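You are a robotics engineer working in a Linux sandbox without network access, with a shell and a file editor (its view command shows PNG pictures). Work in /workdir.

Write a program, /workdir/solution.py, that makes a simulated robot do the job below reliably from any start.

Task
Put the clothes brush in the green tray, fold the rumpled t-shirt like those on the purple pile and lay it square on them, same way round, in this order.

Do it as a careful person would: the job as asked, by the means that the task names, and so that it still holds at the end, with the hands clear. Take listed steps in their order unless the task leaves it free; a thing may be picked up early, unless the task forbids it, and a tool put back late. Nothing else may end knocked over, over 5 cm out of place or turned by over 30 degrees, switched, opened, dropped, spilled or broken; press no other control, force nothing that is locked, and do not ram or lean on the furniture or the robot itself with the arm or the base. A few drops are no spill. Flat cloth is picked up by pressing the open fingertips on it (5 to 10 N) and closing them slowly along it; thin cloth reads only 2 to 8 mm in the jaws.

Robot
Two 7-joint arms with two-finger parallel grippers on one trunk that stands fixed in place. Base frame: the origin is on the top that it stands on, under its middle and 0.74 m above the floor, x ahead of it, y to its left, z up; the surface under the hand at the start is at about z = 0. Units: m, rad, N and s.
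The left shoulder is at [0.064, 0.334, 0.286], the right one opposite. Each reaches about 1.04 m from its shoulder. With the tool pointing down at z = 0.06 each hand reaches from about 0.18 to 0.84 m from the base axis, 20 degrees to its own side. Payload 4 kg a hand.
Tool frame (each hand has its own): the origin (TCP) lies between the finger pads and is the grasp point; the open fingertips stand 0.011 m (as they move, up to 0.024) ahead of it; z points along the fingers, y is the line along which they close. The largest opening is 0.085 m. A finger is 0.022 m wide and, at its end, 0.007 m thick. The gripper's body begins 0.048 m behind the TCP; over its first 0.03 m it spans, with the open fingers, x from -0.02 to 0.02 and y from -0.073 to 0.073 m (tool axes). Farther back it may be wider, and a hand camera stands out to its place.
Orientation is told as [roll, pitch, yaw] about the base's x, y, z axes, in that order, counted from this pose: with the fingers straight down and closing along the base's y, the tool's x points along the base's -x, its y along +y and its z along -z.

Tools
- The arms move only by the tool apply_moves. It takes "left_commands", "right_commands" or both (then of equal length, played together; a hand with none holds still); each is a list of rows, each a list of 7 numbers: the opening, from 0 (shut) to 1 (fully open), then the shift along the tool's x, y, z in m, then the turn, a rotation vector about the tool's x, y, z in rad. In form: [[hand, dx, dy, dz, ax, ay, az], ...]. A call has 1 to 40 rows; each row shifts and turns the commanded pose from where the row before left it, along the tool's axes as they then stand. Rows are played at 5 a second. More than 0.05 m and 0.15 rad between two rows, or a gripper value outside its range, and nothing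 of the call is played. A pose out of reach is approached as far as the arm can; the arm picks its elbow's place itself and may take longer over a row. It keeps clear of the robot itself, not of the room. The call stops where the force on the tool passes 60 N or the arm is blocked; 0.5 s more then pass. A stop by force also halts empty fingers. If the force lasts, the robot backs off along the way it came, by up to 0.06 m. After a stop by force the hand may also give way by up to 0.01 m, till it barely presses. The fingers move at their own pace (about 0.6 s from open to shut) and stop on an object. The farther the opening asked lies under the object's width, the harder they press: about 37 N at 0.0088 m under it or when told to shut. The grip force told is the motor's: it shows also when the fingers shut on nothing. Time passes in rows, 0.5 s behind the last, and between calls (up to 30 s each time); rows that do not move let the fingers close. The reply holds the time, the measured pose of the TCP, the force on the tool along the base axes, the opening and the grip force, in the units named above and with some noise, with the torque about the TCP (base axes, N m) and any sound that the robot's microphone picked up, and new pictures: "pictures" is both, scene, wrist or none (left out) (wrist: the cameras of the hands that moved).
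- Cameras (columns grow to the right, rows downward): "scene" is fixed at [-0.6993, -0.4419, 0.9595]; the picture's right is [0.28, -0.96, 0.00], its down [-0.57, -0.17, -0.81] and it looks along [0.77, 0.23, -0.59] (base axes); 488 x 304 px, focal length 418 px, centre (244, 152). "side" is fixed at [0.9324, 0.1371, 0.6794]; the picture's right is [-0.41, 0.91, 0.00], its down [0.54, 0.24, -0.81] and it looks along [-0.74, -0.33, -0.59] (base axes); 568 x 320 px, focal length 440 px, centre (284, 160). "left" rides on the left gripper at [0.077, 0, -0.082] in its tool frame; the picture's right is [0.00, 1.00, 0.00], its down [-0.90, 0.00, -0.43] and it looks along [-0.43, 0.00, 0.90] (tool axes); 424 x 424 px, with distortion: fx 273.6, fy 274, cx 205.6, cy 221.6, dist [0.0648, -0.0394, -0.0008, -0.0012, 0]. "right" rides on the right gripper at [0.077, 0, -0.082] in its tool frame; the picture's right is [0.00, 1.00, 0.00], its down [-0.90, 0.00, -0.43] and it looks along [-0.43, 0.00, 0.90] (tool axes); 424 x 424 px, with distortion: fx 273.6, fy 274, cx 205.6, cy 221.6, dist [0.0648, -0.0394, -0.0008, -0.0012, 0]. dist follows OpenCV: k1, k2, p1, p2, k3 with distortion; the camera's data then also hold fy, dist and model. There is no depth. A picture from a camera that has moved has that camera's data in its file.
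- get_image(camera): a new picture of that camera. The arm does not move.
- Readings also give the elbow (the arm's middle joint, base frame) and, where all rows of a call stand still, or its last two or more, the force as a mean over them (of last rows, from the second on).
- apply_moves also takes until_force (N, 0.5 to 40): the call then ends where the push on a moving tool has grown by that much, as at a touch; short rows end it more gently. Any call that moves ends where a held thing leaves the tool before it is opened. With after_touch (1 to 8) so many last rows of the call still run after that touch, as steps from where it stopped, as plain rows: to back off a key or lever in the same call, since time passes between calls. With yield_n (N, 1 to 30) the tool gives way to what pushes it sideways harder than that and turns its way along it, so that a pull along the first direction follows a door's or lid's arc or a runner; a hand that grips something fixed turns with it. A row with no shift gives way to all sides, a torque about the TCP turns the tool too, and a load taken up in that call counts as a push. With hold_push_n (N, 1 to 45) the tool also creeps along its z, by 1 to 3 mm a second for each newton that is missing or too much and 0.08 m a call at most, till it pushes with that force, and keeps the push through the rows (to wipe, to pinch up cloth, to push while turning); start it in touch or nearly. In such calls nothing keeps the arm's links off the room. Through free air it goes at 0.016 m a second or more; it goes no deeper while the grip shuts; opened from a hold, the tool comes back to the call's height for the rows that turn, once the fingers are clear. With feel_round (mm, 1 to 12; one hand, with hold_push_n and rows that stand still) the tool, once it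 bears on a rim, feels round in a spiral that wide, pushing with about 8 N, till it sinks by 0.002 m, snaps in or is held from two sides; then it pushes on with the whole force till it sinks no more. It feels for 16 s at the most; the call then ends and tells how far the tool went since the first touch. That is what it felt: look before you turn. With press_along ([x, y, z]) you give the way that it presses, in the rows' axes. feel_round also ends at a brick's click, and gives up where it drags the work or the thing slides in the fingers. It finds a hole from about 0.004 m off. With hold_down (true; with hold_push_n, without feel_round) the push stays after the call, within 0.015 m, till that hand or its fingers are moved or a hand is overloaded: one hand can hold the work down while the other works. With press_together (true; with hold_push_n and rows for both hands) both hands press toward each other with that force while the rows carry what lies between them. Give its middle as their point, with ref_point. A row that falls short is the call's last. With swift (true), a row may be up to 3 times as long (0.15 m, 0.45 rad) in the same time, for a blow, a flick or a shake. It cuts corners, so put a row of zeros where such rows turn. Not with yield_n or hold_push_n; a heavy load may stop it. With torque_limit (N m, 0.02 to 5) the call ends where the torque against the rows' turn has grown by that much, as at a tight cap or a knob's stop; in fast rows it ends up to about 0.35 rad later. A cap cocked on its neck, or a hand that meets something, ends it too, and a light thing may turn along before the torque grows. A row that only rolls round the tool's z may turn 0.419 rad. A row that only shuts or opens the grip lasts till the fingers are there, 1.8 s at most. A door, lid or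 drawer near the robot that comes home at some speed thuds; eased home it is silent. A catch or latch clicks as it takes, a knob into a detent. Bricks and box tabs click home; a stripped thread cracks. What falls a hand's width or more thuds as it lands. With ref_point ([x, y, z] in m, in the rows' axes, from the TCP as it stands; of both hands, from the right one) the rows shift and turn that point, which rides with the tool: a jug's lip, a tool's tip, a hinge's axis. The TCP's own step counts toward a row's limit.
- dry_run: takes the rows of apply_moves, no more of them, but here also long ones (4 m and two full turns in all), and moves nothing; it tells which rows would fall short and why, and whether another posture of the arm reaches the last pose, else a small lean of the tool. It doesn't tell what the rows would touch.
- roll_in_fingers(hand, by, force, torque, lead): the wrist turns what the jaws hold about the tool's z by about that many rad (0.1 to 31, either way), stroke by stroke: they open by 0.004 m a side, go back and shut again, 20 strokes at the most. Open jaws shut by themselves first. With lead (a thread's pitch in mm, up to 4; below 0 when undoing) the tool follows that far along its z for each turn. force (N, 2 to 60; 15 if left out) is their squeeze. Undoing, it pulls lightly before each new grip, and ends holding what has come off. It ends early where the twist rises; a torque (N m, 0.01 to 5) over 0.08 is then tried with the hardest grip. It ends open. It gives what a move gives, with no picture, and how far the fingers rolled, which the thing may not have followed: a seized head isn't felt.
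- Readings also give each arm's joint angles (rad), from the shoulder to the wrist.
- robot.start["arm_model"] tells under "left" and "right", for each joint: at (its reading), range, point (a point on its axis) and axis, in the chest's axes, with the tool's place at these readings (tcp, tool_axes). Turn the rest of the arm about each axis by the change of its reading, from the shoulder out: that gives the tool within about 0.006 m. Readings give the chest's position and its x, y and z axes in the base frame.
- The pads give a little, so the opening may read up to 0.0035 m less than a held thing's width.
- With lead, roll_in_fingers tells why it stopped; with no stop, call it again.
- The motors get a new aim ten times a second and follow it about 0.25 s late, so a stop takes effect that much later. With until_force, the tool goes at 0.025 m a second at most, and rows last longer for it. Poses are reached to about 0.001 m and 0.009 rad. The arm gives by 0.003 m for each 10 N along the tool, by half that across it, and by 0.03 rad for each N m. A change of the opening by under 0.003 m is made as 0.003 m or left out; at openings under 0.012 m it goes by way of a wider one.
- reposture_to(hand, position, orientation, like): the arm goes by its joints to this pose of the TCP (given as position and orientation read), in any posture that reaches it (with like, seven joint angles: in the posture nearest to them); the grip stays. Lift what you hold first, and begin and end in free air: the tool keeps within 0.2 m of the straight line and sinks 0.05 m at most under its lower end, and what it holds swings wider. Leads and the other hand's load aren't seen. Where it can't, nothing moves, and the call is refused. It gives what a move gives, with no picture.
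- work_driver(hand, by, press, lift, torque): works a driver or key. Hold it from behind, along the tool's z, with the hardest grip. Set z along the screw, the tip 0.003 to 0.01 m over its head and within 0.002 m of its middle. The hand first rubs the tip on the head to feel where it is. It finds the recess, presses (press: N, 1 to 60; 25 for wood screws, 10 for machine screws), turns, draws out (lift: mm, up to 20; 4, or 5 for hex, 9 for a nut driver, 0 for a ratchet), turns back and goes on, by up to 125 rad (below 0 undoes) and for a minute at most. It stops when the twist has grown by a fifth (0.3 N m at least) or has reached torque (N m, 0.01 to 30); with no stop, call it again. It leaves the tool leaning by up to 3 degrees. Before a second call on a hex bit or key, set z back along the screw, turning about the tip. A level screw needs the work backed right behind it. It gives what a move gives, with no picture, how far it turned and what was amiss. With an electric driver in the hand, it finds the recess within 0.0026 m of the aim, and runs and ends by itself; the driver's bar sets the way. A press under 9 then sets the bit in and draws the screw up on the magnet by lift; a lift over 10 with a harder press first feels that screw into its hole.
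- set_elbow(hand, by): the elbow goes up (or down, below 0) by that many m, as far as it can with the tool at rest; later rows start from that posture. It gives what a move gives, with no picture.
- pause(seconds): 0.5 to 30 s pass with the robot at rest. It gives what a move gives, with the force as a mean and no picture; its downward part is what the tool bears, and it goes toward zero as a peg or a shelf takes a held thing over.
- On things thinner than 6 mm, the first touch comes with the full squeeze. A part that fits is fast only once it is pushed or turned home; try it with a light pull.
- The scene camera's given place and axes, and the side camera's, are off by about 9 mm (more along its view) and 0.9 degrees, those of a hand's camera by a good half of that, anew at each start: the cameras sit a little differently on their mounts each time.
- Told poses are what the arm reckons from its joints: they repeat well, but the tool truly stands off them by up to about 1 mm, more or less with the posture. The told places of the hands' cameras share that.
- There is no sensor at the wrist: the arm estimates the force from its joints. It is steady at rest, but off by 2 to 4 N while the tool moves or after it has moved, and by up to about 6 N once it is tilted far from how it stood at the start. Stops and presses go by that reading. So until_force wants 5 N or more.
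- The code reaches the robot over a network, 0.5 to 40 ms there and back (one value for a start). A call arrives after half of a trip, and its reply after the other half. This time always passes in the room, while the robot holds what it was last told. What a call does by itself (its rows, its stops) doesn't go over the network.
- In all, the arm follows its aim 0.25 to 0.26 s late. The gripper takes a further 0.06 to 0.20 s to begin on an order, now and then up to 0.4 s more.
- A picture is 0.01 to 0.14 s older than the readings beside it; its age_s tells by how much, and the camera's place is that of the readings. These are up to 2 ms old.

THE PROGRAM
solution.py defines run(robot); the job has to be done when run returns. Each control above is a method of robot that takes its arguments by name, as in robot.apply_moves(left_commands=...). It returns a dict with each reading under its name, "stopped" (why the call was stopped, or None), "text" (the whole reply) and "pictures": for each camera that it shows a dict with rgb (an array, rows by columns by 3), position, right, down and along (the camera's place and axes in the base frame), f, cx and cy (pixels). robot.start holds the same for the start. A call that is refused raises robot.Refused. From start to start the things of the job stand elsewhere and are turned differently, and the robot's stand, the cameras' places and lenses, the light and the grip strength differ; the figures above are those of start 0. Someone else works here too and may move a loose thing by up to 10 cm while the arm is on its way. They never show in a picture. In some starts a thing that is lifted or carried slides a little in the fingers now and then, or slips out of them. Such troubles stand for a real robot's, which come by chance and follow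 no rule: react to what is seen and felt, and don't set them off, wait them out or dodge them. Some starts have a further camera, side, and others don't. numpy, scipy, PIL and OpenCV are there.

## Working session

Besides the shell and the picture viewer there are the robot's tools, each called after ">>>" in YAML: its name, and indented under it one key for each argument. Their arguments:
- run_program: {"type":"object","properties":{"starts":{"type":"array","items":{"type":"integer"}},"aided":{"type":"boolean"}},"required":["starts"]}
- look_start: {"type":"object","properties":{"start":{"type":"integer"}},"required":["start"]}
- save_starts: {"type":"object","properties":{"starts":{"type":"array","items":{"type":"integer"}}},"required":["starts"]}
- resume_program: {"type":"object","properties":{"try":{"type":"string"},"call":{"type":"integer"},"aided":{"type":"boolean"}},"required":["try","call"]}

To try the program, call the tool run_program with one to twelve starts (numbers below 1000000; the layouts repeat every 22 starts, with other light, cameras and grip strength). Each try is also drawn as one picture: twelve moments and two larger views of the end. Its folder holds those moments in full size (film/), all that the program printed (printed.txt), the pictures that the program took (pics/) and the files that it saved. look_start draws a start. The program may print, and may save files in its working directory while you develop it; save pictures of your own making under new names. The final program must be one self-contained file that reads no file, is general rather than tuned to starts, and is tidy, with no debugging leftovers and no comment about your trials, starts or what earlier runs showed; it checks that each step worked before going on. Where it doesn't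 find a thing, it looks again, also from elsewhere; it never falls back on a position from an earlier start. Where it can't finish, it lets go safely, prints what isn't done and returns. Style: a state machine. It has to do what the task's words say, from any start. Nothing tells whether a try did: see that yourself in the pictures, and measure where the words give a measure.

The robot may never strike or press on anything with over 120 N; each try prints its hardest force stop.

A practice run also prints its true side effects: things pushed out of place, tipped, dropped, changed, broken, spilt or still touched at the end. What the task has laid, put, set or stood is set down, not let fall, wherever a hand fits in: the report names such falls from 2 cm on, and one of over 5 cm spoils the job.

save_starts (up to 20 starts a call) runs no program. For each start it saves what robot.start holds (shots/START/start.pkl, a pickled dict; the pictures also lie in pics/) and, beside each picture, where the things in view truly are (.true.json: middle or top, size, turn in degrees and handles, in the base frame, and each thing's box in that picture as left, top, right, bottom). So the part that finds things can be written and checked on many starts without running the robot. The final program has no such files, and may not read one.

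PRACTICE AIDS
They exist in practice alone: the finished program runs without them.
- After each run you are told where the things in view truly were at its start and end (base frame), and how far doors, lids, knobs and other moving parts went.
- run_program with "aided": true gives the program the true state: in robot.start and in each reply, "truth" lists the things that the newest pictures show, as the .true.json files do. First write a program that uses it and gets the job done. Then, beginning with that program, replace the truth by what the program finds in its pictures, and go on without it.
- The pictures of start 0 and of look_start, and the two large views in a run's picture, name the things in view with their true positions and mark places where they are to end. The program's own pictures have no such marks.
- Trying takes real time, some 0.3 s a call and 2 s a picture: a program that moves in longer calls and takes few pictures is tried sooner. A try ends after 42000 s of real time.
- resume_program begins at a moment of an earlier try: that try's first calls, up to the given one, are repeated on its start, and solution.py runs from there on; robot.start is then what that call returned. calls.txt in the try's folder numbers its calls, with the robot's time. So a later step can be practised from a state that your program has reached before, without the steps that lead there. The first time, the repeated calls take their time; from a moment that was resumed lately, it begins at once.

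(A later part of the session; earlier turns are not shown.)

```bash
cd /workdir && cat dev/src/40_shirt.py dev/src/45_paths.py
```

```text
# ----------------------------------------------------------------------------- the shirt

# The spread shirt in its own plane: x across, y from the hem to the collar.
HEM, ARMPIT, CUFF, SLEEVE, NECK, THROAT = 0.152, 0.152 + 0.24j, 0.195 + 0.227j, 0.245 + 0.305j, 0.052 + 0.42j, 0.403j
HALF_OUTLINE = np.array([HEM, ARMPIT, CUFF, SLEEVE, NECK])
OUTLINE = np.concatenate([HALF_OUTLINE, [THROAT], -np.conj(HALF_OUTLINE[::-1])])
OFF_SHIRT = outside(drawn(OUTLINE))
MIDDLE = 0.22j
EMBLEM = Box(0.285j, 1j, 0.08, 0.125)
# Where the shirt is taken hold of: a point of its outline, and the way in from there.
HOLDS = {"hem": (HEM, unit(-1 + 1j)), "sleeve": (SLEEVE, unit(-1 - 0.22j)),
         "shoulder": (0.13 + 0.3735j, unit(-0.51 - 0.86j))}
INSET, EDGE_INSET = 0.023, 0.019  # of a pinch, from a corner and from an edge


def sided(own, side):
    return own if side > 0 else -np.conj(own)


def hold_point(name, side):
    point, inward = HOLDS[name]
    return sided(point + INSET * inward, side)


@dataclass
class Lie:
    """How the shirt lies: placed at `origin`, turned by `turn`, and flat but for one crease.

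    What would be to the right of the line through `crease` along `ridge` is folded over to its left.
    The fields may be arrays, to try many lies at once.
    """
    origin: complex
    turn: complex
    crease: complex = -9j
    ridge: complex = 1

    def spread(self, own):
        return self.origin + self.turn * own

    def own(self, point):
        return (point - self.origin) / self.turn

    def depth(self, point):
        return cross(self.ridge, point - self.crease)

    def across(self, point):
        return mirror(point, self.crease, self.ridge)

    def place(self, own):
        point = self.spread(own)
        return np.where(self.depth(point) < 0, self.across(point), point)

    def layers(self, point):
        """The signed distances of a point from the unfolded part and from the flap."""
        return at(OFF_SHIRT, self.own(point)), at(OFF_SHIRT, self.own(self.across(point)))

    def off(self, point):
        return np.maximum(np.minimum(*self.layers(point)), -self.depth(point))


def fit_lie(mask, creased, near=None):
    """The lie that best explains a silhouette (among those `near` a given one), and its misfit in metres."""
    distance, contour = outside(mask), border(mask)
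    edge, outline, middle = spaced(contour, 64), spaced(OUTLINE, 56), GRID[mask].mean()
    rng = np.random.default_rng(0)

    def lies(params):
        x, y, angle, offset, slant = np.moveaxis(params[..., None], -2, 0)
        turn, ridge = np.exp(1j * angle), np.exp(1j * slant)
        return Lie(x + 1j * y - turn * MIDDLE, turn, middle - 1j * ridge * offset, ridge)

    def misfit(params):
        lie = lies(params)
        return (np.clip(at(distance, lie.place(outline)), 0, 0.04).mean(1)
                + np.minimum(np.abs(lie.off(edge)), 0.04).mean(1))

    creases = [(9.0, 0.0)]
    if creased:
        ring = flat(cv2.approxPolyDP(np.float32(xyz(hull(contour), 0)[:, :2]), 0.01, True)[:, 0])
        sides = np.roll(ring, -1) - ring
        creases = [(cross(unit(sides[k]), middle - ring[k]), np.angle(sides[k]))
                   for k in np.argsort(-np.abs(sides))[:7] if abs(sides[k]) > 0.07]
    centre, angle, scatter = middle, 0.0, [0.12, 0.12, np.pi, 0, 0]
    if near:
        creases = [(near.depth(middle), np.angle(near.ridge))]
        centre, angle, scatter = near.spread(MIDDLE), np.angle(near.turn), [0.04, 0.04, 0.2, 0.03, 0.15]
    fits = [minimise(misfit, rng.uniform(-1, 1, (4000, 5)) * scatter + [centre.real, centre.imag, angle, *crease],
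                     [0.02, 0.02, 0.12, 0.006, 0.03]) for crease in creases]
    params, cost = min(fits, key=lambda fit: fit[1])
    return Lie(*(complex(value[0]) for value in vars(lies(params)).values())), cost


@dataclass
class Grip:
    """A place to pinch, and the direction for the jaws to close in."""
    point: complex
    closing: complex


class Cloth:
    """The shirt as seen from above: its silhouette, and what shows of its print."""

    def __init__(self, mask, emblem=None):
        self.mask, self.emblem, self.points = mask, emblem, GRID[mask]
        self.middle = self.points.mean()

    @staticmethod
    def extreme(points, outward):
        reach = dot(outward, points)
        return points[reach > reach.max() - 0.005].mean() + 0.003 * outward

    def edge(self, near, outward, breadth=FINGER_WIDTH):
        """Where a line through a point leaves the cloth."""
        offsets = (self.points - near) / outward
        offsets = offsets[(np.abs(offsets.real) < 0.06) & (np.abs(offsets.imag) < breadth / 2)]
        if not len(offsets):
            raise Setback("an edge of the shirt was not found")
        return near + outward * (offsets.real.max() + CELL / 2)

    def tip_grip(self, tip, inset=0.014):
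        inward = unit(self.points[np.abs(self.points - tip) < 0.05].mean() - tip)
        return Grip(tip + inset * inward, 1j * inward)

    def tips(self):
        """The corners that stick out."""
        found = []
        for outward in np.exp(1j * np.arange(0, 2 * np.pi, 0.13)):
            tip = self.extreme(self.points, outward)
            bulk = np.mean(at(self.mask, tip + 0.04 * np.exp(1j * np.arange(0, 2 * np.pi, 0.1))))
            found.append((bulk, tip))
        tips = []
        for bulk, tip in sorted(found, key=lambda entry: entry[0]):
            if (bulk < 0.42 or len(tips) < 2) and at(self.mask, self.tip_grip(tip, 0.012).point) \
                    and all(abs(tip - other) > 0.05 for other in tips):
                tips.append(tip)
        return tips

    def hold_grip(self, lie, hold, partner):
        """The grip on a named part, or None if the part is missing or shares its place with another."""
        own, inward = (sided(value, hold[1]) for value in HOLDS[hold[0]])
        point = complex(lie.place(own))
        outward, closing = (unit(point - complex(lie.place(own + 0.005 * way)))
                            for way in (inward, 1j * unit(hold_point(*partner) - hold_point(*hold))))
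        near = self.points[np.abs(self.points - point) < 0.05]
        if len(near) < 30:
            return None
        if lie.depth(point) < 0.05:
            tip = self.extreme(near, lie.ridge * np.sign(dot(lie.ridge, point - self.middle)))
            return self.tip_grip(tip, 0.02) if abs(tip - point) < 0.042 and hold[0] != "shoulder" else None
        if max(lie.layers(point - INSET * outward)) < 0.02:
            return None
        if hold[0] == "shoulder":
            near = near[np.abs(cross(outward, near - point)) < 0.012]
        tip = self.extreme(near, outward) if len(near) else np.inf
        return Grip(tip - INSET * outward, closing) if abs(tip - point) < 0.035 else None

    def sleeve_tip(self, lie, side):
        own = lie.own(self.points)
        return self.extreme(self.points[np.abs(own.imag - SLEEVE.imag) < 0.06], side * lie.turn)

    def side_grips(self, lie, side, hem_shift, sleeve_shift):
        """The points to take for folding one side over: by the hem, and on the sleeve."""
        outward, up = side * lie.turn, 1j * lie.turn
        hem = self.edge(self.edge(lie.spread(side * 0.11 + 0.02j), -up) + 0.02 * (up + outward) + hem_shift * up,
                        outward)
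        sleeve = self.edge(self.sleeve_tip(lie, side) - 0.006 * up, outward, 0.012)
        return [hem - EDGE_INSET * outward, sleeve - (INSET + sleeve_shift) * outward]

    def end_grips(self, box):
        """The two corners of a folded shirt that are farthest from the collar."""
        offsets = (self.points - box.centre) / box.along
        across = offsets.imag[offsets.real < 0.06 - box.length / 2]
        return [self.edge(box.centre + box.along * (0.03 - box.length / 2 + 1j * place), -box.along)
                + EDGE_INSET * box.along for place in (across.max() - 0.017, across.min() + 0.017)]

    def squared(self, along):
        """A folded shirt's box, with its axis near `along`, and how far its edges stray from straight lines."""
        for _ in range(3):
            offsets = (self.points - self.middle) / along
            start, end = np.quantile(offsets.real, [0.002, 0.998])
            places = np.linspace(start + 0.02, end - 0.035, 12)
            slices = [offsets.imag[np.abs(offsets.real - place) < 0.008] for place in places]
            right, left = np.array([(across.min(), across.max()) for across in slices]).T
            slope, shift = np.polyfit(places, (left + right) / 2, 1)
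            box = Box(self.middle + along * ((start + end) / 2 * (1 + 1j * slope) + 1j * shift),
                      along * unit(1 + 1j * slope), end - start + CELL / 2, np.max(left - right))
            along = box.along
        return box, max(np.ptp(edge - np.polyval(np.polyfit(places, edge, 1), places)) for edge in (left, right))

    def flat_lie(self, lie):
        """The lie fitted to the body alone, if that is flat and the sleeves are out; else None."""
        trunk = spaced(OUTLINE, 100)
        trunk = trunk[np.abs(trunk.real) < HEM + 0.001]
        centre, turn, _ = fit_outline(trunk - MIDDLE, self.mask, self.mask & False, lie.spread(MIDDLE), 0.02, lie.turn)
        lie = Lie(centre - turn * MIDDLE, turn)
        off, across = lie.off(GRID), np.abs(lie.own(GRID).real)
        missing = (outside(self.mask) > 0.004) & (off < -0.01) & (across < 0.125)
        sleeves = min(abs(lie.own(self.sleeve_tip(lie, side)).real) for side in (1, -1))
        return lie if area(missing) < 2e-4 and area(self.mask & (off > 0.025)) < 3e-4 and sleeves > 0.185 else None

    def face(self, lie):
        """1 if the unfolded part lies with its print up, -1 if down, 0 if that can't be told."""
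        printed = GRID[self.emblem]
        near_emblem = EMBLEM.mask(0.025)
        up, down = (at(near_emblem, lie.own(points)).sum() * CELL ** 2 for points in (printed, lie.across(printed)))
        if max(up, down) > 4e-4:
            return 1 if up > down else -1
        own = GRID[EMBLEM.mask()]
        bare = np.maximum(*lie.layers(lie.place(own))) > 0.015
        if bare.mean() < 0.3:
            return 0
        return -1 if np.median(lie.depth(lie.spread(own[bare]))) > 0 else 1


# ----------------------------------------------------------------------------- paths for pinching and carrying

TIP = 0.021  # the nearly shut fingertips stand so far ahead of the TCP
PINCH_OPENING = 0.04
ON_CLOTH, HOVER = 0.002, 0.11  # heights of the fingertips
UNFIT = 50.0
TWISTS = np.arange(20) * np.pi / 10
SWAYS = np.concatenate([[0]] + [size * np.exp(2j * np.pi * (np.arange(count) + size) / count)
                                for size, count in ((0.2, 6), (0.42, 8), (0.66, 8))])
TILTS = np.linspace(-0.66, 0.66, len(SWAYS))


@dataclass
class Plan:
    """Each hand's positions and axes: above its pinch, at it, and so on to the release and clear of it."""
    cost: float = UNFIT
    paths: dict = None
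    heading: complex = 0j  # the way that the cloth goes at the end
    lands: np.ndarray = None  # points where it will lie

    def part(self, rows):
        return {hand: (positions[rows], axes[rows]) for hand, (positions, axes) in self.paths.items()}

    def widened(self, by):
        """The same plan with the hands so much farther apart."""
        shift = xyz(unit(flat(self.paths["left"][0] - self.paths["right"][0])) * by / 2, 0)
        return replace(self, paths={hand: (positions + SIDE[hand] * shift, axes)
                                    for hand, (positions, axes) in self.paths.items()})


def cheapest(plans):
    return min([Plan(), *plans], key=lambda plan: plan.cost)


class Ways:
    """The poses that a hand may have at each row of a track, and the best path through them.

    A row has the fingertips' x, y and z, and the angle along which the jaws should close.
    """

    def __init__(self, site, hand, track, fussy):
        twist, choice = (values.ravel() for values in np.meshgrid(TWISTS, np.arange(len(SWAYS))))
        yaw = track[:, 3:] + np.pi / 2 + twist
        lean = easy_lean(hand, flat(track), track[:, 2] + TIP)[:, None] + SWAYS[choice]
        lean[1] = TILTS[choice] * np.exp(1j * yaw[1])  # both fingertips have to meet the table
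        self.axes = tool_axes(yaw, lean)
        self.positions = track[:, None, :3] + [0, 0, TIP / 2] - TIP / 2 * self.axes[..., 2]
        self.positions[1, :, 2] += (FINGER_WIDTH * np.sin(np.abs(lean[1])) + TIP * (np.cos(np.abs(lean[1])) - 1)) / 2
        self.positions[[0, -1]] -= xyz(HOVER * lean[[0, -1]], 0)  # the tool comes and goes along its fingers
        self.sideways = dot(1j * np.exp(1j * track[:, 3:]), lean)
        joints, strain = posture(hand, self.positions, self.axes)
        self.balls = np.float32(body(hand, joints, Arms.ELBOW_SLACK))
        gap = site.gap(self.balls)
        weight = np.full((len(track), 1), 1.5 / len(track))
        weight[[1, -2]] = [[1], [0.5]]
        self.cost = (weight * (fussy * np.sin(twist) ** 2 + 0.7 * strain + 0.5 * np.abs(lean) ** 2)
                     + 0.3 * ramp(gap, 0.02, 0.003) + UNFIT * ((strain > 1.3) | (gap < 0)))
        self.cost[1] += 1.5 * np.abs(lean[1]) ** 2
        joints = np.float32(joints)
        squares = (joints ** 2).sum(-1)
        moves = squares[:-1, :, None] + squares[1:, None] - 2 * joints[:-1] @ joints[1:].transpose(0, 2, 1)
        self.moves = 0.25 * moves + UNFIT * np.float32(moves > 3)
        self.moves += 0.8 * fussy * np.abs(np.angle(np.exp(1j * (twist[:, None] - twist))))
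        self.choose(0 * self.cost)

    def choose(self, extra):
        """Find the cheapest path, with these further costs of the poses."""
        total, came = self.cost[0] + extra[0], []
        for moves, cost in zip(self.moves, (self.cost + extra)[1:]):
            totals = np.float32(total[:, None]) + moves
            came.append(totals.argmin(0))
            total = totals.min(0) + cost
        picks = [total.argmin()]
        for origins in came[::-1]:
            picks.insert(0, origins[picks[0]])
        self.picks = np.arange(len(picks)), np.array(picks)
        self.total = total.min() - extra[self.picks].sum()


def make_plan(site, tracks, fussy, cost=0.0):
    """Paths along {hand: track}, from pinch to release, that keep the arms clear of everything."""
    ways = {}
    for hand, track in tracks.items():
        clear = track[[0, -1]] + [0, 0, HOVER, 0]
        ways[hand] = Ways(site, hand, np.vstack([clear[0], track, clear[1]]), fussy)
        if ways[hand].total >= UNFIT:
            return Plan()

    def arm(hand):
        if hand in ways:
            return ways[hand].balls[ways[hand].picks]
        return body(hand, posture(hand, *parked(hand))[0], Arms.ELBOW_SLACK)[None]

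    def nearness(gap):
        return 0.15 * ramp(gap, 0.04, 0.015) + 2 * ramp(gap, 0.018, 0.008)

    def wringing(hand):
        """The cost of splaying the tools otherwise than at the pinch, which strains the cloth between them."""
        way, other = ways[hand], ways[OTHER[hand]]
        splay = way.sideways - other.sideways[other.picks][:, None]
        cost = 0.15 * fussy * (splay - splay[way.picks][1]) ** 2
        cost[[0, 1, -1]] = 0
        return cost

    for care in (0.1, 0.4, 1.0):
        for hand, way in ways.items():
            gap = gap_between(way.balls, arm(OTHER[hand])[:, None])
            extra = nearness(gap)
            extra[[0, -1]] += 0.3 * ramp(gap[[0, -1]], 0.09, 0.03)
            way.choose(care * (extra + wringing(hand) if len(ways) == 2 else extra))
    gap = gap_between(arm("left"), arm("right"))
    cost += sum(way.total for way in ways.values()) + nearness(gap).sum() + UNFIT * (gap.min() < 0.008)
    return Plan(cost, {hand: (way.positions[way.picks], way.axes[way.picks]) for hand, way in ways.items()},
                unit(sum(flat(track[-1] - track[-2]) for track in tracks.values())))
```

```bash
cd /workdir && cat dev/src/48_brush.py dev/src/50_plans.py
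```

```text
# ----------------------------------------------------------------------------- planning for the brush

def brush_poses(hand, point, height, yaw, tilt):
    """Poses for a grip on the level brush, and above it: their strain, and the arm's body."""
    axes = tool_axes(yaw, tilt * np.exp(1j * yaw))
    joints, strain = posture(hand, xyz(point, np.array([height, 0.24])), axes[..., None, :, :])
    return axes, strain.max(-1), body(hand, joints)


def plan_into_tray(site, hand, tilt):
    """The cost and the tool's axes for setting the brush down in the tray."""
    askew = np.array([0, 0, 0.2, 0.2, -0.2, -0.2])
    axes, strain, balls = brush_poses(hand, site.tray.centre, BRUSH_HEIGHT,
                                      np.angle(site.tray.along) + askew + np.pi * np.arange(6), tilt)
    cost = strain + 2 * np.abs(askew) + ramp(gap_between(balls[..., 4:, :], MAST_BALLS).min(-1), 0.05, 0.01)
    cost += UNFIT * (strain > 1.3)
    return cost.min(), axes[cost.argmin()]


def plan_brush(site, brush, height):
    """The hand, tilt and tool axes for taking the brush, such that it can go on into the tray."""
    options = []
    for hand in HANDS:
        for tilt in np.arange(-6, 7) * 0.1:
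            axes, strain, balls = brush_poses(hand, brush.centre, height,
                                              np.angle(brush.along) + np.array([0, np.pi]), tilt)
            cost = strain + tilt ** 2 + ramp(site.gap(balls[..., :-2, :]).min(-1), 0.02, 0.003) + UNFIT * (strain > 1.3)
            options.append((cost.min() + min(plan_into_tray(site, hand, tilt)[0], 20), hand, tilt, axes[cost.argmin()]))
    cost, *choice = min(options, key=lambda option: option[0])
    if cost >= UNFIT:
        raise Setback("the brush is out of reach")
    return choice


# ----------------------------------------------------------------------------- planning the folds

LAY_HEIGHT = 0.012  # of the fingertips, where they let go
CREASE = np.array([0.076, 0.085 + 0.4j])  # the side folds close in a little, so that the lower half stays hidden
CHEST = 0.224  # from the collar to the cross fold
HARDEST_FOLD = 14.0
OVERHANG = 0.045  # the folded shirt first hangs so far over the pile's edge, and is then drawn up


def either_way_round(site, tracks, fussy):
    return cheapest(make_plan(site, dict(zip(hands, tracks)), fussy) for hands in (HANDS, HANDS[::-1]))


def plan_fold(site, grips, crease, outward, end_height):
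    """Turn two points over a crease, in low arches. The pinch and the bend use up some of the flap."""
    angle = np.linspace(0, np.pi, 11)
    share, tracks = (1 - np.cos(angle)) / 2, []
    for grip in grips:
        way = 2 * dot(outward, grip - crease) - PINCH_OPENING / 2 - 0.006
        height = ON_CLOTH + share * (end_height - ON_CLOTH) + min(0.35 * way, 0.2 * way + 0.015, 0.07) * np.sin(angle)
        tracks.append(np.column_stack([xyz(grip - outward * way * share, height), np.angle(outward) + 0 * angle]))
    return either_way_round(site, tracks, 6.0)


def side_folded(lie, side):
    """The lie with one side folded over."""
    low, high = lie.spread(sided(CREASE, side))
    return replace(lie, crease=low, ridge=side * unit(high - low))


def plan_side_fold(site, cloth, lie, side):
    """Fold one side over. Where the corners are hard to get at, the grips move away from them."""
    folded, best = side_folded(lie, side), Plan()
    for hem_shift, sleeve_shift in ((0, 0), (0, 0.025), (0.03, 0), (0.03, 0.045)):
        extra = 100 * (hem_shift + sleeve_shift)
        if extra + 2 < best.cost:
            plan = plan_fold(site, cloth.side_grips(lie, side, hem_shift, sleeve_shift), folded.crease,
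                             -1j * folded.ridge, LAY_HEIGHT)
            best = cheapest([best, replace(plan, cost=plan.cost + extra)])
    return best


def plan_cross_fold(site, cloth, strip):
    crease = strip.centre + strip.along * (strip.length / 2 - CHEST)
    return plan_fold(site, cloth.end_grips(strip), crease, -strip.along, LAY_HEIGHT + 0.006)


def plan_transfer(site, cloth, packet):
    """Hang the folded shirt from the corners of its fold, and draw it on to the pile with its print up."""
    pile, outward = site.pile, -packet.along
    offsets = (np.array(cloth.end_grips(packet)) - packet.centre) / outward
    lead = offsets.real.mean()
    start, end, hang = packet.centre + lead * outward, pile.centre - lead * pile.along, packet.length / 2 + lead
    top, brink, low = PILE_HEIGHT + hang + 0.03, PILE_HEIGHT + hang - OVERHANG, PILE_HEIGHT + 0.022
    # The place and the height of the hands, the share of the turn, the shirt's pitch in half turns, and its slack.
    keys = [(start, 0.001, 0, 0, 0), (start - 0.3 * hang * outward, 0.6 * hang, 0, 0.35, 0.008),
            (start - 0.7 * hang * outward, top, 0, 0.5, 0.008), (end + (hang + 0.035) * pile.along, top, 1, 0.5, 0.008),
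            (end + (hang + 0.035) * pile.along, brink + 0.005, 1, 0.5, 0.008),
            (end + (hang - 0.02) * pile.along, brink, 1, 0.5, 0.008),
            (end + OVERHANG * pile.along, low + 0.006, 1, 1, 0.008), (end, low, 1, 1, 0)]
    x, y, height, share, pitch, slack = through([(point.real, point.imag, *rest) for point, *rest in keys],
                                                [2, 2, 6, 1, 1, 3, 2]).T
    plans = []
    for sides in (offsets, offsets[::-1]):
        line = 1j * np.sign(sides[0].imag)
        angle = np.angle(outward) + share * (np.angle(line * pile.along / 1j) - np.angle(line * outward / 1j))
        tracks = {}
        for hand, offset in zip(HANDS, sides - lead):
            shift = offset.real * np.cos(np.pi * pitch) + 1j * (offset.imag - np.sign(offset.imag) * slack / 2)
            tracks[hand] = np.column_stack([xyz(x + 1j * y + shift * np.exp(1j * angle),
                                                height + offset.real * np.sin(np.pi * pitch)), angle])
        plans.append(make_plan(site, tracks, 4.0))
    return cheapest(plans)


def rehearse(site, cloth, lie):
    """The cost of the hardest step in folding and stacking a shirt that lies flat."""
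    length, up = NECK.imag, 1j * lie.turn
    strip = Box(lie.spread(0.5j * length), up, length, 2 * CREASE[0].real + 0.008)
    packet = Box(lie.spread(1j * (length - CHEST / 2)), up, CHEST, 2 * CREASE.real.mean() + 0.008)
    return max(plan_transfer(site, Cloth(packet.mask()), packet).cost,
               plan_cross_fold(site, Cloth(strip.mask()), strip).cost,
               *(plan_side_fold(site, cloth, lie, side).cost for side in (1, -1)))


# ----------------------------------------------------------------------------- planning where to lay the shirt

DRAG = 0.07  # cloth that is laid down is pulled this much farther, to smooth it
LIFT_ROWS = 5


def crowding(left, right):
    """The cost of the arms' nearness, with the hands above these points."""
    apart = np.minimum(off_segment(left, BASE["right"], right), off_segment(right, BASE["left"], left))
    crossed = ((cross(left - BASE["left"], BASE["right"] - BASE["left"])
                * cross(left - BASE["left"], right - BASE["left"]) < 0)
               & (cross(right - BASE["right"], BASE["left"] - BASE["right"])
                  * cross(right - BASE["right"], left - BASE["right"]) < 0))
    return ramp(apart, 0.22, 0.135) + 9 * crossed


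def elbowing(left, right):
    """The same for points so near each other that the tools have to lean apart."""
    middle = (left + right) / 2
    natural = unit(unit(BASE["left"] - middle) - unit(BASE["right"] - middle))
    reach = np.maximum(np.abs(left - BASE["left"]), np.abs(right - BASE["right"]))
    return ramp(reach, 0.6, 0.76) + ramp(dot(natural, unit(left - right)), 0.25, -0.15)


def two_hands(site, left, right, nearness=crowding):
    """A rough cost of the hands working at these points of the table."""
    return at(site.ease["left"], left) + at(site.ease["right"], right) + nearness(left, right)


def any_two_hands(site, *stops, nearness=crowding):
    """The same for pairs of points in turn, whichever hand takes which."""
    return np.min([np.max([two_hands(site, *pair[::way], nearness) for pair in stops], 0) for way in (1, -1)], 0)


def aloft(hand, point):
    reach = np.abs(point - BASE[hand])
    return (ramp(reach, 0.78, 0.93) + ramp(reach, 0.24, 0.15) + ramp(off_segment(0, BASE[hand], point), 0.2, 0.12)
            + ramp(off_segment(BASE[OTHER[hand]], BASE[hand], point), 0.26, 0.16))


def folding_cost(site, spread):
    """A rough cost of folding and stacking a shirt whose own points `spread` takes to the table."""
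    cost, pair, pile = 0.0, np.array([0.063, -0.063]), site.pile
    for side in (1, -1):
        taken = np.array([hold_point("hem", side), hold_point("sleeve", side)])
        cost += any_two_hands(site, spread(taken), spread(2 * side * CREASE.real - np.conj(taken)))
    cost += any_two_hands(site, spread(pair + 0.02j), spread(pair + 0.35j), nearness=elbowing)
    at_pile = np.array([max(elbowing(*(pile.centre + pile.along * (end + 1j * way * pair))) for end in (-0.09, 0.14))
                        for way in (1, -1)])
    return cost + np.min([two_hands(site, *spread(way * pair + 0.215j), elbowing) + extra
                          for way, extra in zip((1, -1), at_pile - at_pile.min())], 0)


class Lays:
    """The places where cloth that hangs from the hands could be laid, and what they cost.

    `shape` has points of the laid cloth: x from the right hand to the left one, y behind the hands.
    """

    def __init__(self, site, hands, span, shape):
        self.site, self.span, self.shape, self.top = site, span, shape, shape.imag.max() + 0.07
        self.end, self.back, side = (values.ravel() for values in np.meshgrid(
            GRID[::4, ::4][site.room[::4, ::4] > 0.02], np.exp(1j * np.arange(40) * np.pi / 20), (1, -1)[:len(hands)]))
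        self.line = self.back / (1j * side)
        self.cost = 0.6 * sum(at(site.ease[hand], self.place(SIDE[hand] * span / 2)) for hand in hands)
        self.keep(self.cost < 3)
        stops = {hand: self.place(SIDE[hand] * span / 2 + 1j * np.linspace(0, self.top + DRAG, 7)) for hand in hands}
        self.cost += 0.6 * sum(aloft(hand, stops[hand][1:]).max(0) for hand in hands)
        if len(hands) == 2:
            self.cost += 0.6 * crowding(**stops)[[0, -1]].sum(0)
        self.keep(self.cost < 4)
        for shift, weight in ((0, 1.0), (1j * (DRAG - 0.02), 0.4)):
            cramped = np.minimum(ramp(at(site.room, self.place(shape + shift)), 0.035, 0.0), 12)
            self.cost += weight * (0.5 * cramped.max(0) + 3 * cramped.mean(0))
        self.keep(np.argsort(self.cost)[:8000])

    def keep(self, which):
        self.end, self.back, self.line, self.cost = (values[which] for values in
                                                     (self.end, self.back, self.line, self.cost))

    def place(self, points):
        """Where each lay takes these points of the shape."""
        return self.end + np.multiply.outer(np.real(points), self.line) + np.multiply.outer(np.imag(points), self.back)

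    def tracks(self, k, grips, middle):
        """Lift the cloth until it hangs, carry it over, and pull it down along the table."""
        points = [grip.point for grip in grips.values()]
        centre, first_line, back = np.mean(points), points[0] - points[-1], self.back[k]
        end, start, finish = self.end[k] + 0.015 * back, np.angle(first_line / 1j), np.angle(self.line[k] / 1j)
        keys = [(centre, ON_CLOTH, start, abs(first_line), 1), ((centre + middle) / 2, self.top, start, self.span, 0),
                (end + back * (self.top - LAY_HEIGHT + DRAG), self.top, finish, self.span, 0),
                (end + back * DRAG, LAY_HEIGHT + 0.012, finish, self.span, 0), (end, LAY_HEIGHT, finish, self.span, 0)]
        x, y, height, angle, width, twisted = through([(point.real, point.imag, *rest) for point, *rest in keys],
                                                      [LIFT_ROWS, 7, 6, 1]).T
        tracks = {}
        for hand, grip in grips.items():
            point = x + 1j * y + SIDE[hand] * 0.5j * width * np.exp(1j * angle)
            closing = angle if len(grips) == 2 else np.unwrap(np.angle(point - BASE[hand]))
            twist = np.angle((grip.closing / np.exp(1j * closing[0])) ** 2) / 2
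            tracks[hand] = np.column_stack([xyz(point, height), closing + twist * (twisted if len(grips) == 2 else 1)])
        return tracks

    def plan(self, grips, middle, outlook, tries=6):
        """The best plan from these grips, counting the cost of the work to come after each lay."""
        cost, best = self.cost + outlook, Plan()
        for hand, grip in grips.items():
            over = self.place(SIDE[hand] * self.span / 2 + 1j * (self.top + DRAG))
            cost += 0.3 * aloft(hand, np.linspace((grip.point + middle) / 2, over, 6)[1:-1]).max(0)
        for _ in range(tries):
            if not len(cost) or cost.min() + 2 > best.cost:
                break
            k = cost.argmin()
            plan = make_plan(self.site, self.tracks(k, grips, middle), 0.5 * len(grips), cost[k])
            best = cheapest([best, replace(plan, lands=self.place(self.shape)[:, k])])
            cost[np.abs(self.end - self.end[k]) + 0.15 * (np.abs(self.back - self.back[k])
                                                          + np.abs(self.line - self.line[k])) < 0.12] = np.inf
        return best


def plan_draw_out(site, cloth, grips):
    """Lift the shirt by one of these (grip, cost) and lay it out as a strip."""
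    strip = spaced(np.array([0, 0.08 + 0.2j, 0.06 + 0.38j, 0.52j, -0.06 + 0.38j, -0.08 + 0.2j]), 24)
    best = Plan()
    for hand in HANDS:
        lays = Lays(site, [hand], 0.0, strip)
        outlook = np.mean([any_two_hands(site, lays.place(np.array([0.02j, end]))) for end in (0.42j, 0.5j)], 0)
        for grip, extra in sorted(grips, key=lambda entry: entry[1]):
            if at(site.ease[hand], grip.point) < 9 and extra + 1 < best.cost:
                best = cheapest([best, lays.plan({hand: grip}, cloth.middle, outlook + extra, tries=3)])
    return best


def plan_open_strip(site, cloth, ends):
    """Lift a strip by both ends, so that it unrolls, and lay it out."""
    sail = spaced(np.array([0.25, 0.2 + 0.18j, 0.08 + 0.3j, -0.08 + 0.3j, -0.2 + 0.18j, -0.25]), 30)
    lays = Lays(site, HANDS, abs(ends[0].point - ends[1].point) + 0.03, np.append(sail, 0.55 * sail + 0.05j))
    outlook = np.mean([np.minimum(*(extra + any_two_hands(site, lays.place(sided(np.array([end, 0.07 + 0.27j]), side)))
                                    for end, extra in ((0.24, 0), (-0.24, 1)))) for side in (1, -1)], 0)
    return cheapest(lays.plan(dict(zip(HANDS, grips)), cloth.middle, outlook) for grips in (ends, ends[::-1])
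                    if two_hands(site, grips[0].point, grips[1].point) < 9)


# The ways to hang the shirt: the left and the right hand's hold, and the cost of folding straight afterwards.
HANGS = {((left, side), (right, side if left != right else -side)): flaw for side in (1, -1)
         for left, right, flaw in (("hem", "sleeve", 0), ("sleeve", "hem", 0), ("hem", "hem", 0.7),
                                   ("shoulder", "shoulder", 5), ("sleeve", "sleeve", 99))}


class Spreading:
    """Looks several lays ahead, for one that leaves the shirt face down where it can be folded."""

    ONE_MORE, HOPELESS = 3.0, 25.0

    def __init__(self, site):
        self.site, self.lays, self.lies = site, {}, {}
        self.retake, self.finish, self.rehearsed, self.outlook = {}, {}, {}, {}
        for hang, flaw in HANGS.items():
            spread = self.spreader(hang)
            self.retake[hang] = np.array([two_hands(site, *spread(np.array([hold_point(*hold) for hold in other])))
                                          for other in HANGS])
            middle, across, up = spread(MIDDLE + np.array([0, 0.01, 0.01j]))
            turn = unit(up - middle) / 1j
            self.lies[hang] = Lie(middle - turn * MIDDLE, turn)
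            self.finish[hang] = flaw + folding_cost(site, spread) + 99 * (dot(turn, across - middle) < 0)
            self.rehearsed[hang] = np.zeros(len(middle), bool)
        for _ in range(10):
            untried = [(value, hang, k) for hang, (value, k) in self.solve().items()
                       if value < self.HOPELESS and self.finish[hang][k] < self.outlook[hang][k]
                       and not self.rehearsed[hang][k]]
            if not untried:
                break
            _, hang, k = min(untried)
            lie = Lie(self.lies[hang].origin[k], self.lies[hang].turn[k])
            self.can_fold(Cloth(drawn(lie.spread(OUTLINE))), lie)

    def can_fold(self, cloth, lie):
        """Rehearse the folding of a flat shirt, and bear the outcome in mind for lays like it."""
        cost = rehearse(self.site, cloth, lie)
        for hang, lies in self.lies.items():
            near = np.abs(lies.spread(MIDDLE) - lie.spread(MIDDLE)) + 0.2 * np.abs(lies.turn - lie.turn) < 0.07
            extra = 0.3 * max(cost - 3, 0) * ~self.rehearsed[hang] if cost < HARDEST_FOLD else 15
            self.finish[hang] += near * extra
            self.rehearsed[hang] |= near
        return cost < HARDEST_FOLD

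    def solve(self):
        """Work out the cost of what follows each lay; return each hang's best lay, by cost and index."""
        best = dict.fromkeys(HANGS, (self.HOPELESS, None))
        for _ in range(5):
            for hang in HANGS:
                again = self.ONE_MORE + (self.retake[hang] + [[value] for value, _ in best.values()]).min(0)
                self.outlook[hang] = np.minimum(again, 0.7 * self.finish[hang] + 0.3 * again)
                cost = np.append(self.lays[self.kind(hang)].cost + self.outlook[hang], self.HOPELESS)
                best[hang] = cost.min(), cost.argmin()
        return best

    @staticmethod
    def kind(hang):
        return hang[0][0], hang[1][0]

    def spreader(self, hang):
        """The function that takes points of the face-down shirt to where each lay of this hang puts them."""
        left, right = (hold_point(*hold) for hold in hang)

        def hanging(own):
            point = (own - (left + right) / 2) / unit(left - right)
            return point.real + 1j * np.abs(point.imag)

        if self.kind(hang) not in self.lays:
            outline = spaced(OUTLINE, 36)
            shape = hanging(np.concatenate([OUTLINE, outline, MIDDLE + 0.55 * (outline[::2] - MIDDLE)]))
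            self.lays[self.kind(hang)] = Lays(self.site, HANDS, abs(left - right), shape)
        return lambda own: self.lays[self.kind(hang)].place(hanging(own))

    def plan(self, cloth, lie, recent):
        """The next hang and its plan; hangs like the `recent` ones are the less likely to help."""
        face, options, best = cloth.face(lie), [], (None, Plan())
        self.solve()
        for hang in HANGS:
            grips = cloth.hold_grip(lie, *hang), cloth.hold_grip(lie, *hang[::-1])
            if all(grips):
                mirrored = tuple((name, -side) for name, side in hang)
                outlook = (((1 - face) * self.outlook[hang] + (1 + face) * self.outlook[mirrored]) / 2
                           + 0.8 * sum(set(self.kind(hang)) == set(self.kind(other)) for other in recent)
                           + 0.5 * two_hands(self.site, grips[0].point, grips[1].point))
                lays = self.lays[self.kind(hang)]
                options.append(((lays.cost + outlook).min(initial=UNFIT), hang, lays, grips, outlook))
        for estimate, hang, lays, grips, outlook in sorted(options, key=lambda option: option[0]):
            if estimate + 2 < best[1].cost:
                plan = lays.plan(dict(zip(HANDS, grips)), cloth.middle, outlook)
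                best = (hang, plan) if plan.cost < best[1].cost else best
        return best
```

```bash
cd /workdir && cat dev/src/60_job.py
```

```text
# ----------------------------------------------------------------------------- the job

class Job:
    """The state machine. Each state is a method that does its step and returns the next state."""

    STEPS = "put the brush in the green tray", "fold the t-shirt", "lay it on the pile"
    MAX_SETBACKS, MAX_PINCHES = 14, 32

    def __init__(self, robot):
        self.site = Site()
        self.arms = Arms(robot, self.site)
        self.eyes = Eyes(robot, self.arms)
        self.to_do = list(self.STEPS)
        self.fallback = self.survey
        self.surveys = self.setbacks = self.pinches = 0
        self.brush = self.brush_hand = self.brush_tilt = None
        self.expected = None  # points where the shirt should be
        self.held_at = []  # where the hands last let go of it
        self.cloth = self.lie = self.folded = self.strategy = None
        self.folded_sides, self.hangs = [], []

    def run(self):
        state = self.survey
        while state and self.setbacks <= self.MAX_SETBACKS and self.pinches <= self.MAX_PINCHES:
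            try:
                state = state()
            except Setback as setback:
                print(f"{state.__name__}: {setback}")
                self.setbacks += 1
                self.let_go()
                state = self.fallback
        self.let_go()
        try:
            self.arms.travel({})
        except Setback as setback:
            print(f"The arms stay where they are: {setback}")
        print("Not done: " + "; ".join(self.to_do) if self.to_do else "Done.")

    # ------------------------------------------------------------------------- finding things

    def survey(self):
        """Look all round, and find the table and the things on it."""
        self.fallback = self.survey
        views = self.eyes.survey((0.3, 0.37, 0.25)[self.surveys % 3])
        self.surveys += 1
        self.site.chart(views)
        within = self.site.within()
        pile, tray = pick_out_pile(views, within), find_tray(views, within)
        if pile is None or tray is None:
            raise Setback("the pile or the tray was not found")
        self.site.arrange(pile, tray)
        shirt, _ = self.shirt_in(views)
        self.expected, self.strategy = GRID[self.site.room > 0 if shirt is None else shirt], None
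        if len(self.to_do) < 3:
            return self.inspect
        self.brush = (find_brush(views, pile.mask(0.06), PILE_HEIGHT + BRUSH_HEIGHT)
                      or find_brush(views, self.site.within(-0.01), BRUSH_HEIGHT))
        if self.brush is None:
            raise Setback("the brush was not found")
        return self.take_brush

    def follow_moves(self, view):
        """Note it if this view shows the pile or the tray in a new place."""
        pile, tray = self.site.pile, self.site.tray
        labels = view.from_above(PILE_HEIGHT)
        if np.mean(labels[pile.mask(-0.015)] == TABLE) > 0.15 and np.mean(labels[pile.mask(0.03)] == UNSEEN) < 0.2:
            moved, misfit = find_pile([view], pile.centre)
            pile = moved if misfit < 0.009 else pile
        tray = find_tray([view], self.site.within()) or tray
        if abs(pile.centre - self.site.pile.centre) + abs(tray.centre - self.site.tray.centre) > 0.012:
            self.site.arrange(pile, tray)
            self.strategy = None

    def shirt_in(self, views):
        """The shirt's silhouette in these views (or None), and the labels that it was cut from."""
        labels = np.zeros(GRID.shape, np.uint8)
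        for view in views:
            seen = np.where(view.shadow(self.site.pile, PILE_HEIGHT), UNSEEN, view.from_above(0.004))
            labels = np.where(labels == UNSEEN, seen, labels)
        found = patches(solid((labels == PURPLE) & self.site.within(0.012)), 0.012)
        return (found[0] if found else None), labels

    def see_shirt(self):
        """Look until the whole shirt has been seen."""
        views, wanted = [], self.expected
        never_seen = self.site.room < 0.012
        for _ in range(3):
            views.append(self.eyes.look(wanted, unlike=views))
            self.follow_moves(views[-1])
            shirt, labels = self.shirt_in(views)
            blind = (labels == UNSEEN) & ~never_seen & (True if shirt is None else outside(shirt) < 0.012)
            if area(blind) < 2e-4:
                break
            wanted = GRID[blind]
        if shirt is None:
            self.fallback = self.survey
            raise Setback("the shirt was not found")
        self.cloth = Cloth(shirt, (outside(shirt) < -0.012) & np.isin(labels, (TABLE, ELSE)))
        self.expected = self.cloth.points
        return self.cloth

    def check_beneath(self, hand, mask, kinds, height, around):
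        """Before going down: make sure that a thing is still where it was, and nothing else has come."""
        labels = self.eyes.view(hand).from_above(height)
        near, distance = (np.abs(GRID - around) < 0.09) & (labels != UNSEEN), outside(mask)
        inside, beside = near & (distance < -0.008), near & (distance > 0.02) & (self.site.room > 0.03)
        if np.isin(labels[inside], (TABLE, FLOOR)).sum() > 0.4 * inside.sum() + 10 \
                or np.isin(labels[beside], kinds).sum() > 0.25 * beside.sum() + 20:
            raise Setback("something has been moved")

    # ------------------------------------------------------------------------- the brush

    def see_brush(self):
        """The brush from close by, and the height of its back."""
        views = []
        for height in (0.46, 0.66):
            views.insert(0, self.eyes.look(self.brush.corners(0.03 * height / 0.2), height, unlike=views))
            self.follow_moves(views[0])
            for top in (PILE_HEIGHT + BRUSH_HEIGHT, BRUSH_HEIGHT):
                within = self.site.within(-0.01) if top == BRUSH_HEIGHT else self.site.pile.mask(0.1)
                brush = find_brush(views, within, top)
                if brush and (top == BRUSH_HEIGHT or at(self.site.pile.mask(), brush.centre)):
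                    self.brush = brush
                    return brush, top
        self.fallback = self.survey
        raise Setback("the brush was not found")

    def brush_in_tray(self):
        return at(self.site.tray.mask(-0.002), self.brush.corners(-0.004)).all()

    def take_brush(self):
        self.fallback = self.take_brush
        brush, top = self.see_brush()
        if self.brush_in_tray():
            return self.check_brush
        height = top - 0.009
        hand, self.brush_tilt, axes = plan_brush(self.site, brush, height)
        self.brush_hand = hand
        self.arms.travel({hand: (xyz(brush.centre, height + 0.1), axes)}, 0.072)
        seen = self.eyes.view(hand).from_above(top)
        if np.isin(seen[brush.mask(-0.004) & (seen != UNSEEN)], WOODEN).mean() < 0.75:
            raise Setback("the brush has been moved")
        self.arms.follow(self.arms.straight({hand: [0, 0, -0.06]}, 0.03))
        self.arms.play(self.arms.straight({hand: [0, 0, -0.04]}, 0.02), until_force=8)
        self.arms.set_fingers([hand], 0.022)
        self.arms.follow(self.arms.straight({hand: [0, 0, 0.24 - height]}))
        if not 0.028 < self.arms.width(hand) < 0.052:
            raise Setback("the brush is not in the fingers")
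        return self.place_brush

    def place_brush(self):
        hand = self.brush_hand
        for _ in range(3):
            tray = self.site.tray
            cost, axes = plan_into_tray(self.site, hand, self.brush_tilt)
            if cost >= UNFIT:
                raise Setback("the tray is out of reach")
            self.arms.travel({hand: (xyz(tray.centre, 0.24), axes)})
            self.brush = replace(self.brush, centre=tray.centre)
            self.arms.follow(self.arms.straight({hand: [0, 0, -0.1]}))
            labels = self.eyes.view(hand).from_above(TRAY_HEIGHT / 2)
            if area((labels == GREEN) & ~tray.mask(0.018) & tray.mask(0.15)) < 5e-4 \
                    and area((labels == TABLE) & tray.mask(-0.018)) < 5e-4:
                break
            self.arms.rise([hand], 0.24)
            self.follow_moves(self.eyes.look(tray.corners(0.1)))
        else:
            raise Setback("the tray was not found under the brush")
        self.arms.follow(self.arms.straight({hand: [0, 0, -0.08]}, 0.025))
        self.arms.play(self.arms.straight({hand: [0, 0, -0.038]}, 0.02), until_force=5)
        self.arms.set_fingers([hand], 0.062)
        self.arms.rise([hand])
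        return self.check_brush

    def check_brush(self):
        self.see_brush()
        if not self.brush_in_tray():
            raise Setback("the brush is not in the tray")
        return self.inspect

    # ------------------------------------------------------------------------- handling cloth

    def pinch(self, plan, thick=False):
        """Go to a plan's first points, press the fingertips on the cloth there, and close them."""
        if plan.cost >= UNFIT:
            raise Setback("the shirt cannot be reached for this step")
        arms, low = self.arms, plan.part(1)
        self.pinches += 1
        arms.travel(plan.part(0), PINCH_OPENING)
        for hand, (position, _) in low.items():
            if position[2] < PILE_HEIGHT:
                self.check_beneath(hand, self.cloth.mask, (PURPLE, GREEN), 0.015 if thick else 0.005, flat(position))
        last = 0.04 if thick else 0.03
        arms.trace({hand: ([position + [0, 0, last]], [axes]) for hand, (position, axes) in low.items()}, 0.035)
        if thick:
            arms.play(arms.straight(dict.fromkeys(low, [0, 0, -last]), rows=2), until_force=8)
        else:
            arms.follow({hand: (position + np.outer([0.016, 0.007, 0], [0, 0, 1]), [axes] * 3)
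                         for hand, (position, axes) in low.items()})
        arms.follow(arms.straight(dict.fromkeys(low, [0, 0, 0.002]), rows=5),
                    dict.fromkeys(low, np.linspace(PINCH_OPENING, 0, 6)[1:]))
        self.check_grip(low)

    def check_grip(self, hands):
        if not all(self.arms.holds(hand) for hand in hands):
            raise Setback("the cloth is not in the fingers")

    def carry(self, paths, step):
        self.arms.trace(paths, step)
        self.check_grip(paths)

    def release(self, plan, sweep=0.03):
        """Let go, stroke the pinched pleat out forwards, and take the hands away."""
        arms, hands = self.arms, list(plan.paths)
        self.held_at = [flat(arms.pose[hand][0]) for hand in hands]
        arms.set_fingers(hands, 0.024)
        if sweep:
            arms.follow(arms.straight(dict.fromkeys(hands, xyz(sweep * plan.heading, 0.004)), rows=2))
        arms.trace({hand: ([arms.pose[hand][0] + [0, 0, 0.04], positions[-1]], axes[-2:])
                    for hand, (positions, axes) in plan.paths.items()}, 0.045)

    def lay(self, plan, thick=False, stretch=0.0):
        """Hang the shirt up and lay it out; two hands first pull it taut, by `stretch` at most."""
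        arms, top = self.arms, LIFT_ROWS + 1
        self.pinch(plan, thick)
        self.expected = plan.lands
        if len(plan.paths) == 2:
            slack = (0.02 + stretch / 2) * np.clip((np.arange(len(plan.paths["left"][0])) - 1) / LIFT_ROWS, 0, 1)
            self.carry(plan.widened(-slack).part(slice(2, top + 1)), 0.07)
            line = flat(plan.paths["left"][0][top] - plan.paths["right"][0][top])
            pull = xyz(unit(line) * (0.02 + stretch) / 2, 0)
            arms.play(arms.straight({"left": pull, "right": -pull}, 0.01), until_force=5)
            self.check_grip(HANDS)
            plan = plan.widened(abs(flat(arms.pose["left"][0] - arms.pose["right"][0])) - abs(line) - 0.008)
        else:
            self.carry(plan.part(slice(2, top + 1)), 0.08)
        self.carry(plan.part(slice(top, -1)), 0.055)
        self.release(plan)

    def let_go(self):
        """Set down what the hands hold on a free part of the table, open them and lift them clear."""
        arms = self.arms
        for attempt in (self.carry_aside, self.set_down, lambda: arms.set_fingers(HANDS, 0.06),
                        lambda: arms.rise(HANDS, 0.2)):
            try:
                attempt()
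            except Setback as setback:
                print(f"letting go: {setback}")

    def carry_aside(self):
        """If a hand is up with a load, take it to where the table is free."""
        arms = self.arms
        loaded = [hand for hand in HANDS if arms.holds(hand) and arms.pose[hand][0][2] > 0.095]
        if not loaded:
            return
        hand = min(loaded, key=lambda hand: abs(abs(flat(arms.pose[hand][0]) - BASE[hand]) - 0.45))
        arms.set_fingers([OTHER[hand]], 0.06)
        position, axes = arms.pose[hand]
        cost = self.site.ease[hand] + ramp(self.site.room, 0.2, 0.1) + np.abs(GRID - flat(position))
        place = GRID.ravel()[cost.argmin()]
        turned = turn_about(2, np.angle((place - BASE[hand]) / (flat(position) - BASE[hand]))) @ axes
        arms.travel({hand: (xyz(place, 0.3), turned)})
        self.expected, self.held_at = Box(place, 1, 0.3, 0.3).corners(), []
        if len(self.to_do) == 3:
            self.brush = replace(self.brush, centre=place)

    def set_down(self):
        arms = self.arms
        heights = {hand: arms.pose[hand][0][2] for hand in HANDS if arms.holds(hand)}
        if heights and min(heights.values()) > 0.04:
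            arms.play(arms.straight(dict.fromkeys(heights, [0, 0, min(0.14 - min(heights.values()), 0)]), 0.03))
            arms.play(arms.straight({hand: [0, 0, 0.027 - arms.pose[hand][0][2]] for hand in heights}), until_force=6)

    # ------------------------------------------------------------------------- spreading the shirt

    def inspect(self):
        """See how the shirt lies, and choose what to do with it."""
        self.fallback, self.folded_sides = self.inspect, []
        self.to_do = list(self.STEPS[1:])
        cloth = self.see_shirt()
        self.lie, misfit = fit_lie(cloth.mask, creased=False)
        flat_lie = cloth.flat_lie(self.lie) if misfit < 0.016 else None
        if flat_lie:
            self.lie = flat_lie
            ready = cloth.face(flat_lie) < 0 and self.spreading().can_fold(cloth, flat_lie)
            return self.fold_side if ready else self.spread
        creased, creased_misfit = fit_lie(cloth.mask, creased=True)
        if creased_misfit < 0.8 * misfit:
            self.lie, misfit = creased, creased_misfit
        if misfit < 0.016:
            return self.spread
        return self.open_strip if len(self.held_at) == 1 else self.draw_out

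    def spreading(self):
        self.strategy = self.strategy or Spreading(self.site)
        return self.strategy

    def draw_out(self):
        """Lift the shirt by the corner farthest from where it was last held, and lay it out long."""
        cloth, held = self.cloth, self.held_at or [self.cloth.middle]
        far = {tip: off_segment(tip, held[0], held[-1]) for tip in cloth.tips()}
        plan = plan_draw_out(self.site, cloth, [(cloth.tip_grip(tip), 30 * (max(far.values()) - far[tip]))
                                                for tip in far])
        if plan.cost >= UNFIT:
            inner = GRID[outside(cloth.mask) < -0.012]
            ease = np.min([at(self.site.ease[hand], inner) for hand in HANDS], 0)
            plan = plan_draw_out(self.site, cloth, [(Grip(inner[ease.argmin()], 1), 0)])
        self.lay(plan, thick=True)
        return self.inspect

    def open_strip(self):
        """Take a strip by both its ends, so that it unrolls."""
        tips = self.cloth.tips()
        ends = max(((a, b) for a in tips for b in tips), key=lambda pair: abs(pair[0] - pair[1]))
        if abs(ends[0] - ends[1]) < MIN_STRIP:
            return self.draw_out
        plan = plan_open_strip(self.site, self.cloth, [self.cloth.tip_grip(tip) for tip in ends])
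        if plan.cost >= UNFIT:
            return self.draw_out
        self.lay(plan, stretch=0.07)
        return self.inspect

    def spread(self):
        """Take the shirt by two known parts, and lay it out flat, in the end face down."""
        hang, plan = self.spreading().plan(self.cloth, self.lie, self.hangs[-3:])
        if plan.cost >= UNFIT:
            return self.draw_out
        self.hangs.append(hang)
        self.lay(plan, stretch=0.015)
        return self.inspect

    # ------------------------------------------------------------------------- folding

    def turn_over(self, plan):
        self.pinch(plan)
        self.carry(plan.part(slice(2, -1)), 0.025)
        self.release(plan)

    def start_over(self, reason):
        print(f"Spreading the shirt again: {reason}")
        self.held_at = []
        return self.inspect

    def fold_side(self):
        """Fold one side, with its sleeve, on to the back."""
        plans = {side: plan_side_fold(self.site, self.cloth, self.lie, side)
                 for side in (1, -1) if side not in self.folded_sides}
        side = min(plans, key=lambda side: plans[side].cost)
        if plans[side].cost >= UNFIT:
            return self.draw_out
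        self.turn_over(plans[side])
        self.folded_sides.append(side)
        return self.check_side if len(plans) == 2 else self.check_strip

    def check_side(self):
        self.fallback = self.check_side
        side, cloth = self.folded_sides[0], self.see_shirt()
        lie, misfit = fit_lie(cloth.mask, creased=True, near=side_folded(self.lie, side))
        if misfit > 0.012 or np.abs(lie.depth(lie.spread(sided(CREASE, side)))).max() > 0.022:
            return self.start_over("the first side fold is off")
        self.lie = Lie(lie.origin, lie.turn)
        return self.fold_side

    def check_strip(self):
        self.fallback = self.check_strip
        self.folded, ragged = self.see_shirt().squared(1j * self.lie.turn)
        if ragged > 0.018 or abs(self.folded.width - PILE_WIDTH) > 0.025 or abs(self.folded.length - NECK.imag) > 0.025:
            return self.start_over("the side folds are off")
        return self.fold_across

    def fold_across(self):
        """Fold the hem up to below the collar."""
        plan = plan_cross_fold(self.site, self.cloth, self.folded)
        if plan.cost >= UNFIT:
            return self.draw_out
        self.turn_over(plan)
        return self.check_packet

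    def check_packet(self):
        self.fallback = self.check_packet
        self.folded, ragged = self.see_shirt().squared(self.folded.along)
        if ragged > 0.018 or abs(self.folded.width - PILE_WIDTH) > 0.025 or abs(self.folded.length - PILE_LENGTH) > 0.025:
            return self.start_over("the cross fold is off")
        self.to_do = list(self.STEPS[2:])
        return self.stack

    # ------------------------------------------------------------------------- stacking

    def see_pile(self):
        views = []
        for height in (0.5, 0.6):
            views.insert(0, self.eyes.look(self.site.pile.corners(0.03), height, unlike=views))
            pile, misfit = find_pile(views, self.site.pile.centre)
            if misfit < 0.007:
                self.site.arrange(pile, self.site.tray)
                return pile, merged(views, PILE_HEIGHT)
        self.fallback = self.survey
        raise Setback("the pile was not found")

    def stack(self):
        """Turn the folded shirt over on to the pile."""
        self.see_pile()
        plan = plan_transfer(self.site, self.cloth, self.folded)
        if plan.cost >= UNFIT:
            return self.draw_out
        self.pinch(plan)
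        self.carry(plan.part(slice(2, -1)), 0.03)
        self.release(plan, sweep=0)
        return self.check_stack

    def check_stack(self):
        self.eyes.look(self.site.pile.corners(0.03), 0.5)
        self.to_do = []
        return None


MIN_STRIP = 0.42


def run(robot):
    Job(robot).run()
```

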